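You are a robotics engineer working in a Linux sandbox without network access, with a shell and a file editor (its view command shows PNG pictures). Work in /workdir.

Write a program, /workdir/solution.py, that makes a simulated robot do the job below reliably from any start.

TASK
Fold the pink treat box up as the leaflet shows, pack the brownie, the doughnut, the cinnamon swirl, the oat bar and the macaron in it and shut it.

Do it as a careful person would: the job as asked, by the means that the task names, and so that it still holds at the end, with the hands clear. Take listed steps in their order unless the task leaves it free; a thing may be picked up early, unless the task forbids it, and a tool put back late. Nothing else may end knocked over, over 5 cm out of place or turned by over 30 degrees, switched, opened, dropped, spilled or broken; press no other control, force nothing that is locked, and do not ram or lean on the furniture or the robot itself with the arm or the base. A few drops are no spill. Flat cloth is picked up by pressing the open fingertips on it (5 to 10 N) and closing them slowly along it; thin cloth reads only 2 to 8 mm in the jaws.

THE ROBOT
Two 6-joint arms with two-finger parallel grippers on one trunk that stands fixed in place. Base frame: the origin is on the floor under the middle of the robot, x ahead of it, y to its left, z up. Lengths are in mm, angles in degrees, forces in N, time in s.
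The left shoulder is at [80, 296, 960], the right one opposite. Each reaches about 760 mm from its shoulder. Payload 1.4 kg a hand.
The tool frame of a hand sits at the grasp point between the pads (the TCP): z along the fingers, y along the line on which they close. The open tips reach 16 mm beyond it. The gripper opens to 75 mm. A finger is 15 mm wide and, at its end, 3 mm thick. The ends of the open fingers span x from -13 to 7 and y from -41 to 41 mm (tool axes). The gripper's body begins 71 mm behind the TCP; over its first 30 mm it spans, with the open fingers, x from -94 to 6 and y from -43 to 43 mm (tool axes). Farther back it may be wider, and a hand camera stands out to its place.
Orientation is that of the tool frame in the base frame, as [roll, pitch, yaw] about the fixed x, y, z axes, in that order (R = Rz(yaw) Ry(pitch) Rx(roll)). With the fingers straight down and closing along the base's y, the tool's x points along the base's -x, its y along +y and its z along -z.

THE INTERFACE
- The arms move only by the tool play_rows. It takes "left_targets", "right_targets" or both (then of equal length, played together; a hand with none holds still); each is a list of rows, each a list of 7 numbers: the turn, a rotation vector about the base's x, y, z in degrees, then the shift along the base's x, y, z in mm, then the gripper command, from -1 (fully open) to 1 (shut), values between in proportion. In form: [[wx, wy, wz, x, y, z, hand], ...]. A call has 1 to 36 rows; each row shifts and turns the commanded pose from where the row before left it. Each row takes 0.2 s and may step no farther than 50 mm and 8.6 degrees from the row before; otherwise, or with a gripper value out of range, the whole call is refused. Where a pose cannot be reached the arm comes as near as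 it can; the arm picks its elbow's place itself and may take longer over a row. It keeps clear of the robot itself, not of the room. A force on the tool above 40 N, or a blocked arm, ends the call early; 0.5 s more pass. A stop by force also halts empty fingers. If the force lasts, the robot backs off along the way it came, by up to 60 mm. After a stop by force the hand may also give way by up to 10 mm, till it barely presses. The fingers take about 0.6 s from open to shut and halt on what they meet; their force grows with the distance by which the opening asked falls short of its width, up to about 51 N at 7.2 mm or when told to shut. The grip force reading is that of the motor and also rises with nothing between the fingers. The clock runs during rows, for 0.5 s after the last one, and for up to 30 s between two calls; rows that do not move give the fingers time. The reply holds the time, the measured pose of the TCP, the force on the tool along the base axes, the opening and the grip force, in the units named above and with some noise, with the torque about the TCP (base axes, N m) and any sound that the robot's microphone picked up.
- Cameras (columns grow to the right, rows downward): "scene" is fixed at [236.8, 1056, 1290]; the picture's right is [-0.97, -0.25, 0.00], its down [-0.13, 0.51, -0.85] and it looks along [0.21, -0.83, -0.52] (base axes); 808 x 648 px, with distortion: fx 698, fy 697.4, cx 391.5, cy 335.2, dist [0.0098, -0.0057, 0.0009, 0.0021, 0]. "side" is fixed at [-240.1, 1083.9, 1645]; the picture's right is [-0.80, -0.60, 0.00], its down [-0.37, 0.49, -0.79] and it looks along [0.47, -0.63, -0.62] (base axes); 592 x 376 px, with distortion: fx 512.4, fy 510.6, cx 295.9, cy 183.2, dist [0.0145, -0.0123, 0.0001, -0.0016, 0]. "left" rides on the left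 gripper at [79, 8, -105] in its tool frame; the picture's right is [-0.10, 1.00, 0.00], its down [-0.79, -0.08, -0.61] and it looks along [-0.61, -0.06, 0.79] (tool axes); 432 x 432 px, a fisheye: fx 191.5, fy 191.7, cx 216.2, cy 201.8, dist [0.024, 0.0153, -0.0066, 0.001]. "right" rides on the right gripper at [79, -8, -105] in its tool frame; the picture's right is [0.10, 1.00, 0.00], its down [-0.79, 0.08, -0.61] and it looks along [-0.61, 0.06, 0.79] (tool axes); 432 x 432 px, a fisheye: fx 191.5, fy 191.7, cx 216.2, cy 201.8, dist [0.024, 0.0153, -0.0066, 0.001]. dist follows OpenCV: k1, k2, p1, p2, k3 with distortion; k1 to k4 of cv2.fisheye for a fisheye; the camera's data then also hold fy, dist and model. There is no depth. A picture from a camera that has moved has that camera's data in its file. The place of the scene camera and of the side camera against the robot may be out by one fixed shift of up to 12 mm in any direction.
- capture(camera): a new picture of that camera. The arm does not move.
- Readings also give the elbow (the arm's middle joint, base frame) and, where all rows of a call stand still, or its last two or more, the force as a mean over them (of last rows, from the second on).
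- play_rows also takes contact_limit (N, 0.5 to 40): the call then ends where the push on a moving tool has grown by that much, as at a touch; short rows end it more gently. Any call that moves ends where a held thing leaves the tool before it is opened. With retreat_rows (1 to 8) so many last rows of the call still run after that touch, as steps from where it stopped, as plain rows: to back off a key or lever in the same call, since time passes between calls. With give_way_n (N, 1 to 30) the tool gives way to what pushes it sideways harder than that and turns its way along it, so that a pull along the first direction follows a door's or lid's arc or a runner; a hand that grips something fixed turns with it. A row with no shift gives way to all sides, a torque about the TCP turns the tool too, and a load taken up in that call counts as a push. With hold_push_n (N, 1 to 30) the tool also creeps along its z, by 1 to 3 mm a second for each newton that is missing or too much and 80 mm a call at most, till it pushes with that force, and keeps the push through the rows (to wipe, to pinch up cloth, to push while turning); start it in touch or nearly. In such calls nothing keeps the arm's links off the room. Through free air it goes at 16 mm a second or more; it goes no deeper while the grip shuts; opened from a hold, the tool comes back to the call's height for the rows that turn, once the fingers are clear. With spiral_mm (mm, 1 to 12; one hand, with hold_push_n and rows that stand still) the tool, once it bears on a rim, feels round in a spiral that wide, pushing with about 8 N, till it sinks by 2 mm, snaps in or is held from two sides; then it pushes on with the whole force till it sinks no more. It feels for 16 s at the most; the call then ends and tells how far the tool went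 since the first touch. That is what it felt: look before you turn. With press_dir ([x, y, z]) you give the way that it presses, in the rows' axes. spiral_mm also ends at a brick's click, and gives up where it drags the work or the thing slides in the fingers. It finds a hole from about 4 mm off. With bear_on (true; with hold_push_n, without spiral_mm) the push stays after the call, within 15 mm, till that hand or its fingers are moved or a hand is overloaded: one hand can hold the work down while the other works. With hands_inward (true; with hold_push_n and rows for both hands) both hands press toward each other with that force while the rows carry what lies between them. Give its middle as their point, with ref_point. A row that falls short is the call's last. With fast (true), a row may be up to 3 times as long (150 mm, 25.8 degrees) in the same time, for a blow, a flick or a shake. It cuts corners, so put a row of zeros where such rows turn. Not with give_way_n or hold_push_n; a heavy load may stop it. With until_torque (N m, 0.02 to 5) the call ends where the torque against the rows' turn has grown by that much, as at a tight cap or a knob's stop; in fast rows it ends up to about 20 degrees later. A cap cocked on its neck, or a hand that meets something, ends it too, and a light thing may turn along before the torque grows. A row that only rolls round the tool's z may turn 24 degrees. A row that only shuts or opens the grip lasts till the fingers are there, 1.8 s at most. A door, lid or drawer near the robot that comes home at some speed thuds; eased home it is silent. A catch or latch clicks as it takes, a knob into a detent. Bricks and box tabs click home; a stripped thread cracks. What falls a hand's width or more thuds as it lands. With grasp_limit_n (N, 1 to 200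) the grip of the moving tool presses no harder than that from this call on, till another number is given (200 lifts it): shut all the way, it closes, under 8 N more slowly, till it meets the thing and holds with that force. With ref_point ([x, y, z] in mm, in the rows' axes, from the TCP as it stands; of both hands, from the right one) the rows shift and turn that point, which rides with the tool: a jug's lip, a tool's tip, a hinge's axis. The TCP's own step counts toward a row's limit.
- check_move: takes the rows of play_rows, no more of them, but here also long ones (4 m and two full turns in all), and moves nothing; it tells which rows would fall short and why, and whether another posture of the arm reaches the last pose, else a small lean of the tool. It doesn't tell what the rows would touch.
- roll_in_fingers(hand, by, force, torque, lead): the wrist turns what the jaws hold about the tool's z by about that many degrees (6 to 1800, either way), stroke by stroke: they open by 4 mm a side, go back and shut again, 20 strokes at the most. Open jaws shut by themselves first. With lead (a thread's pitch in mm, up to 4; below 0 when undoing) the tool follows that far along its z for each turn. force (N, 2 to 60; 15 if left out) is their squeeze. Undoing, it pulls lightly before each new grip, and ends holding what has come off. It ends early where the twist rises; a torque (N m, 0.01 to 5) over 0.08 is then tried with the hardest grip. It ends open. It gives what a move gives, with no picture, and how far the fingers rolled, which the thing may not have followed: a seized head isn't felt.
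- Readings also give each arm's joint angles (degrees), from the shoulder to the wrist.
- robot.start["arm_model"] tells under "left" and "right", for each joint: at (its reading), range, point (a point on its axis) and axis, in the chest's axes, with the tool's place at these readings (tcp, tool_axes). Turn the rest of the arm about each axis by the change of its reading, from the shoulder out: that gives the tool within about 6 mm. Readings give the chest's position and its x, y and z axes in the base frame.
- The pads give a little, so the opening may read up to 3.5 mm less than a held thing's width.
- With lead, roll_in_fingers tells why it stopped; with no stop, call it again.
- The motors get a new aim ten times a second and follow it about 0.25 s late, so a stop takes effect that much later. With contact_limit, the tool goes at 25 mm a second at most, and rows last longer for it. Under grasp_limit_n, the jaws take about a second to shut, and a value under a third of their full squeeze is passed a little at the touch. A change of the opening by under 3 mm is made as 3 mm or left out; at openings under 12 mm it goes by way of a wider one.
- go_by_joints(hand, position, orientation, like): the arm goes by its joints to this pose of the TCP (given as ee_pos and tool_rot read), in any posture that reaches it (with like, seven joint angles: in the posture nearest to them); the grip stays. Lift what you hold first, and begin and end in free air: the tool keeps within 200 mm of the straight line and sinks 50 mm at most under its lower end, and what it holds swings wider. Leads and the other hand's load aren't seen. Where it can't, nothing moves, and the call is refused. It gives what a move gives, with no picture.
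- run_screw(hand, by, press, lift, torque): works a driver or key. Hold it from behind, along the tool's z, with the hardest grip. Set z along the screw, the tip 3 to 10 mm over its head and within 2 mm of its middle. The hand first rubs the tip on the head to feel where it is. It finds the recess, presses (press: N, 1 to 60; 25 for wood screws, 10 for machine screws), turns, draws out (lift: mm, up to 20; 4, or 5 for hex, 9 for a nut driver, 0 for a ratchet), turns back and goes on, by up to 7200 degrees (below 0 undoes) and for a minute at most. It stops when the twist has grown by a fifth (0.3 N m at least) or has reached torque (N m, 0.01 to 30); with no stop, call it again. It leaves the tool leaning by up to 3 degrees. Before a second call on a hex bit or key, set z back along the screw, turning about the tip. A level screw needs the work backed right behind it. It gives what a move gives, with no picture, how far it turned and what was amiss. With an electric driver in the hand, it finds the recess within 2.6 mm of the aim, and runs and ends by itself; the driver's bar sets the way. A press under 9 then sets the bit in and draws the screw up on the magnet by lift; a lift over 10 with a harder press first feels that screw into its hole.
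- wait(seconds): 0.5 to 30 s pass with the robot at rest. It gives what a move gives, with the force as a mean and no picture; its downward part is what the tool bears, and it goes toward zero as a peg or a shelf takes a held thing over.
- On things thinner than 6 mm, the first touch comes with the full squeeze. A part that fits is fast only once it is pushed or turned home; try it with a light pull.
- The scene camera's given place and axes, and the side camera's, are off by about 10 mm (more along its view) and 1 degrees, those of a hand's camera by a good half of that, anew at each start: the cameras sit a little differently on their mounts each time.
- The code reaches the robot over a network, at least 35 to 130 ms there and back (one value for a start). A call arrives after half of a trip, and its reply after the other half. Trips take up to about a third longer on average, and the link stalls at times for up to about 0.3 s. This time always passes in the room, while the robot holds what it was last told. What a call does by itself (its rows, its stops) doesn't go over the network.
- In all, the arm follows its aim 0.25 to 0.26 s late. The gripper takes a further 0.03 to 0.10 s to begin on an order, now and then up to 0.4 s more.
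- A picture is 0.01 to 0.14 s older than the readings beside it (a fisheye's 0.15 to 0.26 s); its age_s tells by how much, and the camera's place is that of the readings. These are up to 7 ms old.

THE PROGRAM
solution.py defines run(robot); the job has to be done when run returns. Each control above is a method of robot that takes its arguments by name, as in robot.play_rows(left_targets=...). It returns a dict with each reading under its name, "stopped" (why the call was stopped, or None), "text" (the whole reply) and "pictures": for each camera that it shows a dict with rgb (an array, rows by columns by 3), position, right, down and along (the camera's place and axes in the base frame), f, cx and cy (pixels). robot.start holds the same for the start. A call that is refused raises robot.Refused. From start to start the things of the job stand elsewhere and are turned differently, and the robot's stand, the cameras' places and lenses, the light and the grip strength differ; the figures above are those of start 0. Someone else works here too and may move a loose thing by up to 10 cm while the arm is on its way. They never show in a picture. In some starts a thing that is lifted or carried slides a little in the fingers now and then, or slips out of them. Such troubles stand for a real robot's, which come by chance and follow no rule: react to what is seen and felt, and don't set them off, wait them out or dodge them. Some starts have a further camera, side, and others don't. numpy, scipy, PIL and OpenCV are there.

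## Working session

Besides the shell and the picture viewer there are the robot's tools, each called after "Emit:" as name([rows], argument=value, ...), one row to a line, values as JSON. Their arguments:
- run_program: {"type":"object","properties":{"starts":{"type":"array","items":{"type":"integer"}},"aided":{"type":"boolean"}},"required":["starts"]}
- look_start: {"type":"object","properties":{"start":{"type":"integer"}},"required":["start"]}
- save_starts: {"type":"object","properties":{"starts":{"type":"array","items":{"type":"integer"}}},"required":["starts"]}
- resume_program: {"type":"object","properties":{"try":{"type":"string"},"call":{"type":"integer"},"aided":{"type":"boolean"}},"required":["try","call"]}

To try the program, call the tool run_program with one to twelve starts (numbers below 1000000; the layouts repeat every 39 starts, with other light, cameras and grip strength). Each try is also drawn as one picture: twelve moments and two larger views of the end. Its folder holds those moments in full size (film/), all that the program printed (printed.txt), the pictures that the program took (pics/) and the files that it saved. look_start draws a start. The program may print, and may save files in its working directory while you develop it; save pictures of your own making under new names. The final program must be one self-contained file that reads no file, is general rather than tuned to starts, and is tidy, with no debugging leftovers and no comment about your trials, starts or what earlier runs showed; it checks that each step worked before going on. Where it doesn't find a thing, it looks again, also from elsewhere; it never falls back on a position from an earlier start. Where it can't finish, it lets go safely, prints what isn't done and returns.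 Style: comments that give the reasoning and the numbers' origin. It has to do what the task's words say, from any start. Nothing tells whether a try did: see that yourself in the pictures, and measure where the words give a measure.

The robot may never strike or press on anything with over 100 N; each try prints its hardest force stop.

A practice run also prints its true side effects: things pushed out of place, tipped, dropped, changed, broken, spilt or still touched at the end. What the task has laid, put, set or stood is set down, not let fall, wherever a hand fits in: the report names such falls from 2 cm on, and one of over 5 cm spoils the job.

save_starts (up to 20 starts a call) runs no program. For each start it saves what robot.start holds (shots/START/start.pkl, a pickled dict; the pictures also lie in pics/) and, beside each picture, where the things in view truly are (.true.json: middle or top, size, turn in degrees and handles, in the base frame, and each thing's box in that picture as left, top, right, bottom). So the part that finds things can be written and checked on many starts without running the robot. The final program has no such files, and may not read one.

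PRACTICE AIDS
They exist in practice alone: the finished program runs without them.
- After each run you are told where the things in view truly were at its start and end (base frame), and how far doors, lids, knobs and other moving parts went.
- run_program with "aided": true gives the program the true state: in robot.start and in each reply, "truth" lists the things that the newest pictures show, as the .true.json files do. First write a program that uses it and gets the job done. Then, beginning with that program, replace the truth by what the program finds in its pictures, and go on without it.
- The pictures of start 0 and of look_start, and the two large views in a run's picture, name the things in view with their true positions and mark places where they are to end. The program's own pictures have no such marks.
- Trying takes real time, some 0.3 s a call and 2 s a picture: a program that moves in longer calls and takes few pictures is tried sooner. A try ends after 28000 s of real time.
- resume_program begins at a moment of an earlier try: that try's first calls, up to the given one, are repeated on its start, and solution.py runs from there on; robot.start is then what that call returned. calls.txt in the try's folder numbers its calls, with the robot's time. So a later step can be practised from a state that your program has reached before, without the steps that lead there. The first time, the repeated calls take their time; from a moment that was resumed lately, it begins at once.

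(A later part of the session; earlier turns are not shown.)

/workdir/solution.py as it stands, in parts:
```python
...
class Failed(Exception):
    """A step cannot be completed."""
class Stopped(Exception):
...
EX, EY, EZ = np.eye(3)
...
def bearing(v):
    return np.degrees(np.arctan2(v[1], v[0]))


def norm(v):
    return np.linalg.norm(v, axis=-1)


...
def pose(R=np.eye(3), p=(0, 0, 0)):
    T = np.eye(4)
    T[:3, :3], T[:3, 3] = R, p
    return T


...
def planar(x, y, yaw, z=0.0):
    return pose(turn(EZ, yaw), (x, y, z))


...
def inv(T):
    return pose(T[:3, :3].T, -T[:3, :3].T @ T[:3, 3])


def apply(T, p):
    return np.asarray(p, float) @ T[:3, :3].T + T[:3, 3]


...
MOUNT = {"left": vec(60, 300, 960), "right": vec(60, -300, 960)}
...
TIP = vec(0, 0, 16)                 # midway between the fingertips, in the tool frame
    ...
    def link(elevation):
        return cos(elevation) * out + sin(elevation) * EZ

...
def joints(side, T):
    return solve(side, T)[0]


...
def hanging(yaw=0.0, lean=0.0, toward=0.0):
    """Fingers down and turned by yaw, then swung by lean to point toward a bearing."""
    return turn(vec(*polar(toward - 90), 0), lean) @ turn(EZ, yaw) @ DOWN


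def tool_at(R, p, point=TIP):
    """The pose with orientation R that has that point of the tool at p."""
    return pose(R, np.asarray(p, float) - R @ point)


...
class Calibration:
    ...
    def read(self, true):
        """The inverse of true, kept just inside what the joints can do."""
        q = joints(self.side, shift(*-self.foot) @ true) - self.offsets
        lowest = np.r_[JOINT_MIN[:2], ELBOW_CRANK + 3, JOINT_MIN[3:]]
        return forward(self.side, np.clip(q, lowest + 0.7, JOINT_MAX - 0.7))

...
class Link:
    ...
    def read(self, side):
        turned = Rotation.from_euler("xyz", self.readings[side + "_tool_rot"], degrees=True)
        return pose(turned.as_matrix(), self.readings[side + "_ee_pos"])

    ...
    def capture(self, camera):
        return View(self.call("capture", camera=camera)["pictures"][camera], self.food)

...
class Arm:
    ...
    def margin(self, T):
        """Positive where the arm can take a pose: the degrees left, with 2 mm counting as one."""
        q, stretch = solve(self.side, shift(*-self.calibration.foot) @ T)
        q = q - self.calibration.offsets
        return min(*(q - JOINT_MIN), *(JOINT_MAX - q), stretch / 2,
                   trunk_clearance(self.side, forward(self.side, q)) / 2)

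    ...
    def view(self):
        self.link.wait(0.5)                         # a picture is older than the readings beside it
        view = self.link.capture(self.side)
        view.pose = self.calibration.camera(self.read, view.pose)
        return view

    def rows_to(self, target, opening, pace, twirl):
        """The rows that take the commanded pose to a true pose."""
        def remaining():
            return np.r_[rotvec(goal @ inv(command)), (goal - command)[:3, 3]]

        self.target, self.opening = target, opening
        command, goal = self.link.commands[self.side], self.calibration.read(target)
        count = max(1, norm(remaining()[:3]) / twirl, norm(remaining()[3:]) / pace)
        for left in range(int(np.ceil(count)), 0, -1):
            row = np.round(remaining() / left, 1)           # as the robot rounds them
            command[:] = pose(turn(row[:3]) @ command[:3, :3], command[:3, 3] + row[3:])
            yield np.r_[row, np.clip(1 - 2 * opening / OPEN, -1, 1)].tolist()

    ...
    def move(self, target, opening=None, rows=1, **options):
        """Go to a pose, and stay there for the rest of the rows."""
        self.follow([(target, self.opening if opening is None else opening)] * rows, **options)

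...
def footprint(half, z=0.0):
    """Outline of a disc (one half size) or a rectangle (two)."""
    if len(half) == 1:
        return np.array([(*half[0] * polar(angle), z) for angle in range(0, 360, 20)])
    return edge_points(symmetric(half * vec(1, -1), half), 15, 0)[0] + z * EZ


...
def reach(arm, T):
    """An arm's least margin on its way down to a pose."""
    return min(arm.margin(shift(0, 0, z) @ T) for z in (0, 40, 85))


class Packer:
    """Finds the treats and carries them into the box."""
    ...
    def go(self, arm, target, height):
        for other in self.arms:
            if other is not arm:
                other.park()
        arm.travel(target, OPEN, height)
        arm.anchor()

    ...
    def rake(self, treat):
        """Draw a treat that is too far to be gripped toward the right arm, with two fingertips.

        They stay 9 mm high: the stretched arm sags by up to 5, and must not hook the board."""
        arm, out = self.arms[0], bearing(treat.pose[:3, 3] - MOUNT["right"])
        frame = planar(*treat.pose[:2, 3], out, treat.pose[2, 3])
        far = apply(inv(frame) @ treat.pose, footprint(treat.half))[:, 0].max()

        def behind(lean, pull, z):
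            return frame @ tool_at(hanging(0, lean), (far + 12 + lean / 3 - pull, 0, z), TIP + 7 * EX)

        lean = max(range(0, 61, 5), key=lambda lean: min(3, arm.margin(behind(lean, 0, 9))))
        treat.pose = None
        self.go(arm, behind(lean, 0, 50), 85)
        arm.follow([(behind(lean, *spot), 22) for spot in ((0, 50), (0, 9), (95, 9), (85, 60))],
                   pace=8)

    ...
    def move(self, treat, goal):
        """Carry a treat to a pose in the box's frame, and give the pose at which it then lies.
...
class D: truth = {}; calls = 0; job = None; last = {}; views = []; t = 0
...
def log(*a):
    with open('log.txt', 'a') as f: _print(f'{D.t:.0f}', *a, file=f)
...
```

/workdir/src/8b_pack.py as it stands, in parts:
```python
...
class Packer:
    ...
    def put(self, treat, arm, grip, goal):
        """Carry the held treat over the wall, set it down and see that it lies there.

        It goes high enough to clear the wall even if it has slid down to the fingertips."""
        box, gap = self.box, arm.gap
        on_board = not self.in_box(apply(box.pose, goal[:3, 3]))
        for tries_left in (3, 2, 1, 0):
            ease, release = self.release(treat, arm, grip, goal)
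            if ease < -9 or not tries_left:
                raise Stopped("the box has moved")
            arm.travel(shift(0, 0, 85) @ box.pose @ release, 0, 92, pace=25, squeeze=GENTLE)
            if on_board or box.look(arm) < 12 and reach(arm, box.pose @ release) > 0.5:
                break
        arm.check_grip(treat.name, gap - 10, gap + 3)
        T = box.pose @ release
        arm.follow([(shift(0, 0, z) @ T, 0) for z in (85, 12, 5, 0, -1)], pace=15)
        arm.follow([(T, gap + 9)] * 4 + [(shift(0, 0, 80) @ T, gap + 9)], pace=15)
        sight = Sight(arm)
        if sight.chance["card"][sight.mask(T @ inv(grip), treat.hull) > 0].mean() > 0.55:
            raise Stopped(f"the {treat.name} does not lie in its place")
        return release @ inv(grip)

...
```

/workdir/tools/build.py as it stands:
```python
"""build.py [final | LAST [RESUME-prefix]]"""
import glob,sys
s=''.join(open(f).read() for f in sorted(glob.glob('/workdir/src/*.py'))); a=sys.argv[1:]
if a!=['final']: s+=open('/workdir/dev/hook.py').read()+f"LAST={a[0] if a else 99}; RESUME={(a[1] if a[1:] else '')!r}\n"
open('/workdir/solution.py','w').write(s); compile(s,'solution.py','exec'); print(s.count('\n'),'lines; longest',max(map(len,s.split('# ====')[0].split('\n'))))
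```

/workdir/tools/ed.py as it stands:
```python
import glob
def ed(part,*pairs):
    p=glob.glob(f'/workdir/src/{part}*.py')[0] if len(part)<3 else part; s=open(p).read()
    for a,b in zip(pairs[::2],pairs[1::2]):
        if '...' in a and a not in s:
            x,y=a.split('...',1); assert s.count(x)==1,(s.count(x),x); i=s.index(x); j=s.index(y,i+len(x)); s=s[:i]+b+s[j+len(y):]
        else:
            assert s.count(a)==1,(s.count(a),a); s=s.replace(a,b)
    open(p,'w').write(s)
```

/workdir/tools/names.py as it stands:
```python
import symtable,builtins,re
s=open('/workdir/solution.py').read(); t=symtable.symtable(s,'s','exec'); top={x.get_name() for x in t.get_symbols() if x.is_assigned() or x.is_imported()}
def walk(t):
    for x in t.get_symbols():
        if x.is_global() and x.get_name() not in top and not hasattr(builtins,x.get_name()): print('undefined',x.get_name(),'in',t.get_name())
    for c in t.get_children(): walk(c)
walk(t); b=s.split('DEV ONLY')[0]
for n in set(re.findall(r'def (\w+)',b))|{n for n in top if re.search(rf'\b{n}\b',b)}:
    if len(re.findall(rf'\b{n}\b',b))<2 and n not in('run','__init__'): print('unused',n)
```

```bash
cd /workdir; cut -c1-190 runs/104_start41/log.txt; sed -n 1,45p src/3_calib.py
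```

```text
1096 == 19 pack treat 5 of 5 (call 697)
1096 offsets [-1.0, -0.2, 0.5, -3.9, 1.6, 4.4] [-22.  -3.   2.]
1108 40 4 629 read stretch 4 ['1,0,3 q2=37', '-6,-1,-9 q2=27', '2,1,5 q2=48', '-3,0,-5 q2=61', '-4,-0,-4 q2=71']
1115 40 8 625 read stretch 8 ['0,1,3 q2=41', '-2,1,1 q2=34', '1,1,1 q2=51', '-5,-1,-7 q2=63', '-0,1,-2 q2=72']
1123 40 12 621 read stretch 12 ['0,-0,2 q2=45', '1,-0,4 q2=37', '-3,-1,-6 q2=54', '-0,0,-3 q2=64', '-0,-0,-2 q2=74']
1130 40 16 616 read stretch 16 ['-1,1,2 q2=50', '-1,1,2 q2=44', '-2,0,-5 q2=57', '-0,0,-3 q2=67', '-1,-0,-3 q2=76']
1138 40 24 608 read stretch 24 ['0,1,1 q2=54', '-1,-0,0 q2=49', '-2,-1,-3 q2=62', '-1,-1,-2 q2=71', '-1,0,-3 q2=79']
1146 40 40 592 read stretch 40 ['1,0,2 q2=63', '0,1,1 q2=59', '-1,0,-3 q2=69', '-1,1,-3 q2=77', '-1,-1,-2 q2=85']
1154 15 4 514 read stretch 4 ['1,0,2 q2=38', '-5,-0,-4 q2=28', '4,1,3 q2=49', '-3,-0,-5 q2=61', '-1,-0,-2 q2=70']
1162 15 8 510 read stretch 8 ['-1,-0,2 q2=42', '-1,-0,2 q2=34', '1,-0,-2 q2=51', '-4,-0,-4 q2=63', '-1,-0,-1 q2=72']
1169 15 12 506 read stretch 12 ['-1,-0,1 q2=46', '1,-0,3 q2=38', '-3,-1,-4 q2=54', '-1,-0,-1 q2=65', '-1,-0,-1 q2=74']
1176 15 16 502 read stretch 16 ['0,-1,1 q2=47', '-0,-1,2 q2=42', '-4,-1,-4 q2=57', '-1,0,-2 q2=67', '-1,1,-1 q2=75']
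1185 15 24 494 read stretch 23 ['0,1,1 q2=53', '-1,1,1 q2=49', '-1,0,-1 q2=60', '-2,0,-2 q2=71', '-1,1,-2 q2=79']
1193 15 40 477 read stretch 40 ['-2,-1,1 q2=63', '-2,-0,1 q2=59', '-1,-0,-2 q2=69', '-1,-0,-1 q2=77', '-1,-0,-1 q2=85']
1193 PRINT FAIL x
# ---------------------------------------------------------------------------- calibration

class Calibration:
    """How an arm truly differs from its readings."""

    # Expected errors: six joint offsets, shift of the arm's foot, turn and shift of its camera.
    SIGMA = vec(1.5, 1, 1, 3, 3, 3, 8, 8, 8, 0.5, 0.5, 0.5, 5, 5, 5)

    def __init__(self, side, x=np.zeros(15)):
        self.side, self.offsets, self.foot, self.camera_error = side, x[:6], x[6:9], x[9:15]

    def true(self, read):
        return shift(*self.foot) @ forward(self.side, joints(self.side, read) + self.offsets)

    def read(self, true):
        """The inverse of true, kept just inside what the joints can do."""
        q = joints(self.side, shift(*-self.foot) @ true) - self.offsets
        lowest = np.r_[JOINT_MIN[:2], ELBOW_CRANK + 3, JOINT_MIN[3:]]
        return forward(self.side, np.clip(q, lowest + 0.7, JOINT_MAX - 0.7))

    def camera(self, read_tool, read_camera):
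        """The true pose of the hand camera."""
        return (self.true(read_tool) @ shift(*self.camera_error[3:]) @ inv(read_tool)
                @ read_camera @ pose(turn(self.camera_error[:3])))


OPEN_TIPS = np.array([(4.5, -39.5, 16), (4.5, 39.5, 16)])    # their corners that the camera sees


def find_fingertips(views, tool):
    """Pixels of the two open fingertips: the ends of what is dark in the mean of many views."""
    light = np.mean([view.rgb.max(axis=2) for view in views], axis=0)
    rows, columns = np.indices(light.shape)
    tips = []
    for u, v in views[0].project(apply(tool, OPEN_TIPS)):
        window = (abs(columns - u) < 22) & (abs(rows - v - 8) < 30)
        dark, bright = np.percentile(light[window], [5, 60])
        _, labels, stats, _ = cv2.connectedComponentsWithStats(
            np.uint8(window & (light < (dark + bright) / 2)))
        finger = labels == 1 + stats[1:, cv2.CC_STAT_AREA].argmax()
        top = rows[finger].min()
        tips.append((columns[finger & (rows < top + 3)].mean(), top - 0.5))
    return np.array(tips)
```

```bash
cd /workdir && cat > /tmp/e.py <<'E'
exec(open('/workdir/tools/ed.py').read())
ed('4','''        """The rows that take the commanded pose to a true pose."""''','''        """The rows that take the commanded pose to a true pose.

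        Near full stretch the elbow has to turn much faster, and would set the hand swinging."""''',
'''        count = max(1, norm(remaining()[:3]) / twirl, norm(remaining()[3:]) / pace)
''','''        elbow = abs(joints(self.side, goal)[2] - joints(self.side, command)[2])
        count = max(1, norm(remaining()[:3]) / twirl, max(norm(remaining()[3:]), 3 * elbow) / pace)
''')
ed('8b','min(3, arm.margin(behind(lean, 0, 9))))','min(5, reach(arm, behind(lean, 0, 9))))')
E
python3 /tmp/e.py; python3 tools/build.py 99 101; cat >> solution.py <<'E'

def rake(self, treat):
    arm, out = self.arms[0], bearing(treat.pose[:3, 3] - MOUNT["right"])
    frame = planar(*treat.pose[:2, 3], out, treat.pose[2, 3])
    far = apply(inv(frame) @ treat.pose, footprint(treat.half))[:, 0].max()
    def behind(lean, pull, z):
        return frame @ tool_at(hanging(0, lean), (far + 12 + lean / 3 - pull, 0, z), TIP + 7 * EX)
    lean = max(range(0, 61, 5), key=lambda lean: min(5, reach(arm, behind(lean, 0, 9))))
    log('lean', lean, [(l, round(arm.margin(behind(l, 0, 9)), 1), round(arm.margin(behind(l, 0, 50)), 1)) for l in (35, 40, 45, 50)])
    self.go(arm, behind(lean, 0, 50), 85)
    for spot in ((0, 50), (0, 9), (95, 9), (85, 60)):
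        arm.move(behind(lean, *spot), 22, pace=8); arm.view(); arm.link.capture('scene')
        log(spot, apply(arm.now, TIP+7*EX), D.truth['serving board']['centre'], D.truth[treat.name]['centre'])
    raise Failed('x')
Packer.rake = rake
E
```

```text
2132 lines; longest 104
```

Emit:
resume_program(try="101_start41", call=696, aided=true)

```text
start 41: the program ran to its end; ended at 1116 s after 18 calls; force stops 0; side effects: none; picture: runs/105_start41/film.png
truly, at the start (base frame, mm): pink treat box middle [512.0, 190.0, 741.0], turned 34.0 degrees; brownie middle [436.0, -80.0, 766.0], turned -85.0 degrees; pink treat box inside top [511.0, 192.0, 743.0], turned 34.0 degrees; doughnut middle [521.0, -79.0, 763.0], turned -89.0 degrees; cinnamon swirl middle [606.0, -77.0, 763.0], turned -49.0 degrees; oat bar middle [461.0, -183.0, 763.0], turned -2.0 degrees; macaron middle [581.0, -181.0, 764.0], turned -89.0 degrees; pink treat box left back ear middle [351.0, 208.0, 741.0], turned to 0.0 degrees (shut 90.0, open 0.0); pink treat box left side middle [410.0, 121.0, 741.0], turned to 0.0 degrees (shut 90.0, open 0.0); pink treat box back wall middle [453.0, 278.0, 741.0], turned to -0.0 degrees (shut 90.0, open 0.0); pink treat box left lid wing middle [301.0, 301.0, 741.0], turned to 0.0 degrees (shut 90.0, open 0.0); pink treat box lid middle [396.0, 361.0, 741.0], turned to -0.0 degrees (shut 90.0, open 0.0); pink treat box left front ear middle [469.0, 34.0, 741.0], turned to -0.0 degrees (shut 90.0, open 0.0); pink treat box front wall middle [571.0, 103.0, 741.0], turned to -0.0 degrees (shut 90.0, open 0.0); pink treat box right back ear middle [555.0, 346.0, 741.0], turned to 0.0 degrees (shut 90.0, open 0.0); pink treat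 box wall top middle [588.0, 78.0, 741.0], turned to -0.0 degrees (shut 90.0, open 0.0)
truly, at the end (base frame, mm): pink treat box middle [410.0, 107.0, 741.0], turned 0.0 degrees; brownie middle [367.0, 86.0, 757.0], turned 1.0 degrees; pink treat box inside top [410.0, 108.0, 743.0], turned 0.0 degrees; doughnut middle [360.0, 146.0, 754.0], turned -88.0 degrees; cinnamon swirl middle [550.0, -101.0, 763.0], turned -48.0 degrees; oat bar middle [447.0, 87.0, 754.0], turned 1.0 degrees; macaron middle [410.0, 152.0, 755.0], turned -15.0 degrees; serving board middle [520.0, -134.0, 746.0], turned -89.0 degrees; pink treat box lid flap middle [409.0, 374.0, 850.0], turned to 45.1 degrees (shut 90.0, open 0.0); pink treat box right front ear middle [478.0, 31.0, 768.0], turned to 89.6 degrees (shut 90.0, open 0.0); pink treat box wall top middle [411.0, 31.0, 795.0], turned to 87.7 degrees (shut 90.0, open 0.0); pink treat box front wall middle [411.0, 27.0, 768.0], turned to 89.5 degrees (shut 90.0, open 0.0); pink treat box left lid wing middle [319.0, 294.0, 817.0], turned to 93.9 degrees (shut 90.0, open 0.0); pink treat box inner wall middle [411.0, 35.0, 769.0], turned to 91.5 degrees (shut 90.0, open 0.0); pink treat box right side middle [507.0, 107.0, 768.0], turned to 89.6 degrees (shut 90.0, open 0.0); pink treat box lid middle [409.0, 300.0, 797.0], turned to -0.6 degrees (shut 90.0, open 0.0)
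truly, parts that move: pink treat box left back ear turns from 90 (shut) to 0 (open) degrees: 0 at the start, 0 to 87.3 on the way, 87.3 at the end; pink treat box left side turns from 90 (shut) to 0 (open) degrees: 0 at the start, 0 to 89.2 on the way, 89.2 at the end; pink treat box back wall turns from 90 (shut) to 0 (open) degrees: -0 at the start, -0 to -0 on the way, -0 at the end; pink treat box left lid wing turns from 90 (shut) to 0 (open) degrees: 0 at the start, 0 to 93.9 on the way, 93.9 at the end; pink treat box lid turns from 90 (shut) to 0 (open) degrees: -0 at the start, -0.6 to -0 on the way, -0.6 at the end; pink treat box left front ear turns from 90 (shut) to 0 (open) degrees: -0 at the start, -0 to 89.6 on the way, 89.6 at the end; pink treat box front wall turns from 90 (shut) to 0 (open) degrees: -0 at the start, -0 to 89.5 on the way, 89.5 at the end; pink treat box right back ear turns from 90 (shut) to 0 (open) degrees: 0 at the start, 0 to 0 on the way, 0 at the end
FAIL x
```

```bash
cd /workdir && cut -c1-250 runs/105_start41/log.txt
```

```text
1096 == 19 pack treat 5 of 5 (call 697)
1096 lean 45 [(35, np.float64(-6.6), np.float64(-8.9)), (40, np.float64(3.1), np.float64(1.1)), (45, np.float64(12.2), np.float64(10.7)), (50, np.float64(20.7), np.float64(19.7))]
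1103   t r go+4 p247,-165,69 e-0,-1,2 F-1,-1,1 g75.0/0 | 410,107,0 RS=90 LS=89 RBE=88 LBE=87 RFE=90 LFE=90 FW=90 WT=88 IW=92 BW=26 RW=92 LW=94 FL=45
1104   m r rake+10 p247,-163,68 e0,0,1 F-3,-2,0 g21.4/0 | 410,107,0
1105 (0, 50) [649. -62. 803.] [520.0, -134.0, 746.0] [606.0, -77.0, 763.0]
1107   m r rake+10 p247,-164,29 e0,-0,3 F1,0,1 g21.4/0 | 410,107,0
1108 (0, 9) [648. -63. 764.] [520.0, -134.0, 746.0] [606.0, -77.0, 763.0]
1112   m r rake+10 p166,-197,31 e7,3,5 F3,0,0 g21.4/0 | 410,107,0
1113 (95, 9) [568. -96. 766.] [520.0, -134.0, 746.0] [553.0, -100.0, 763.0]
1115   m r rake+10 p168,-196,74 e0,-0,-2 F-0,-0,-2 g21.4/0 | 410,107,0
1116 (85, 60) [570. -94. 810.] [520.0, -134.0, 746.0] [550.0, -101.0, 763.0]
1116 PRINT FAIL x
```

```bash
cd /workdir && cat > /tmp/e.py <<'E'
exec(open('/workdir/tools/ed.py').read())
ed('8b','box.pose @ release) > 0.5','box.pose @ release) > 1.5')
E
python3 /tmp/e.py; python3 tools/build.py 99; python3 tools/names.py
```

```text
2132 lines; longest 104
```

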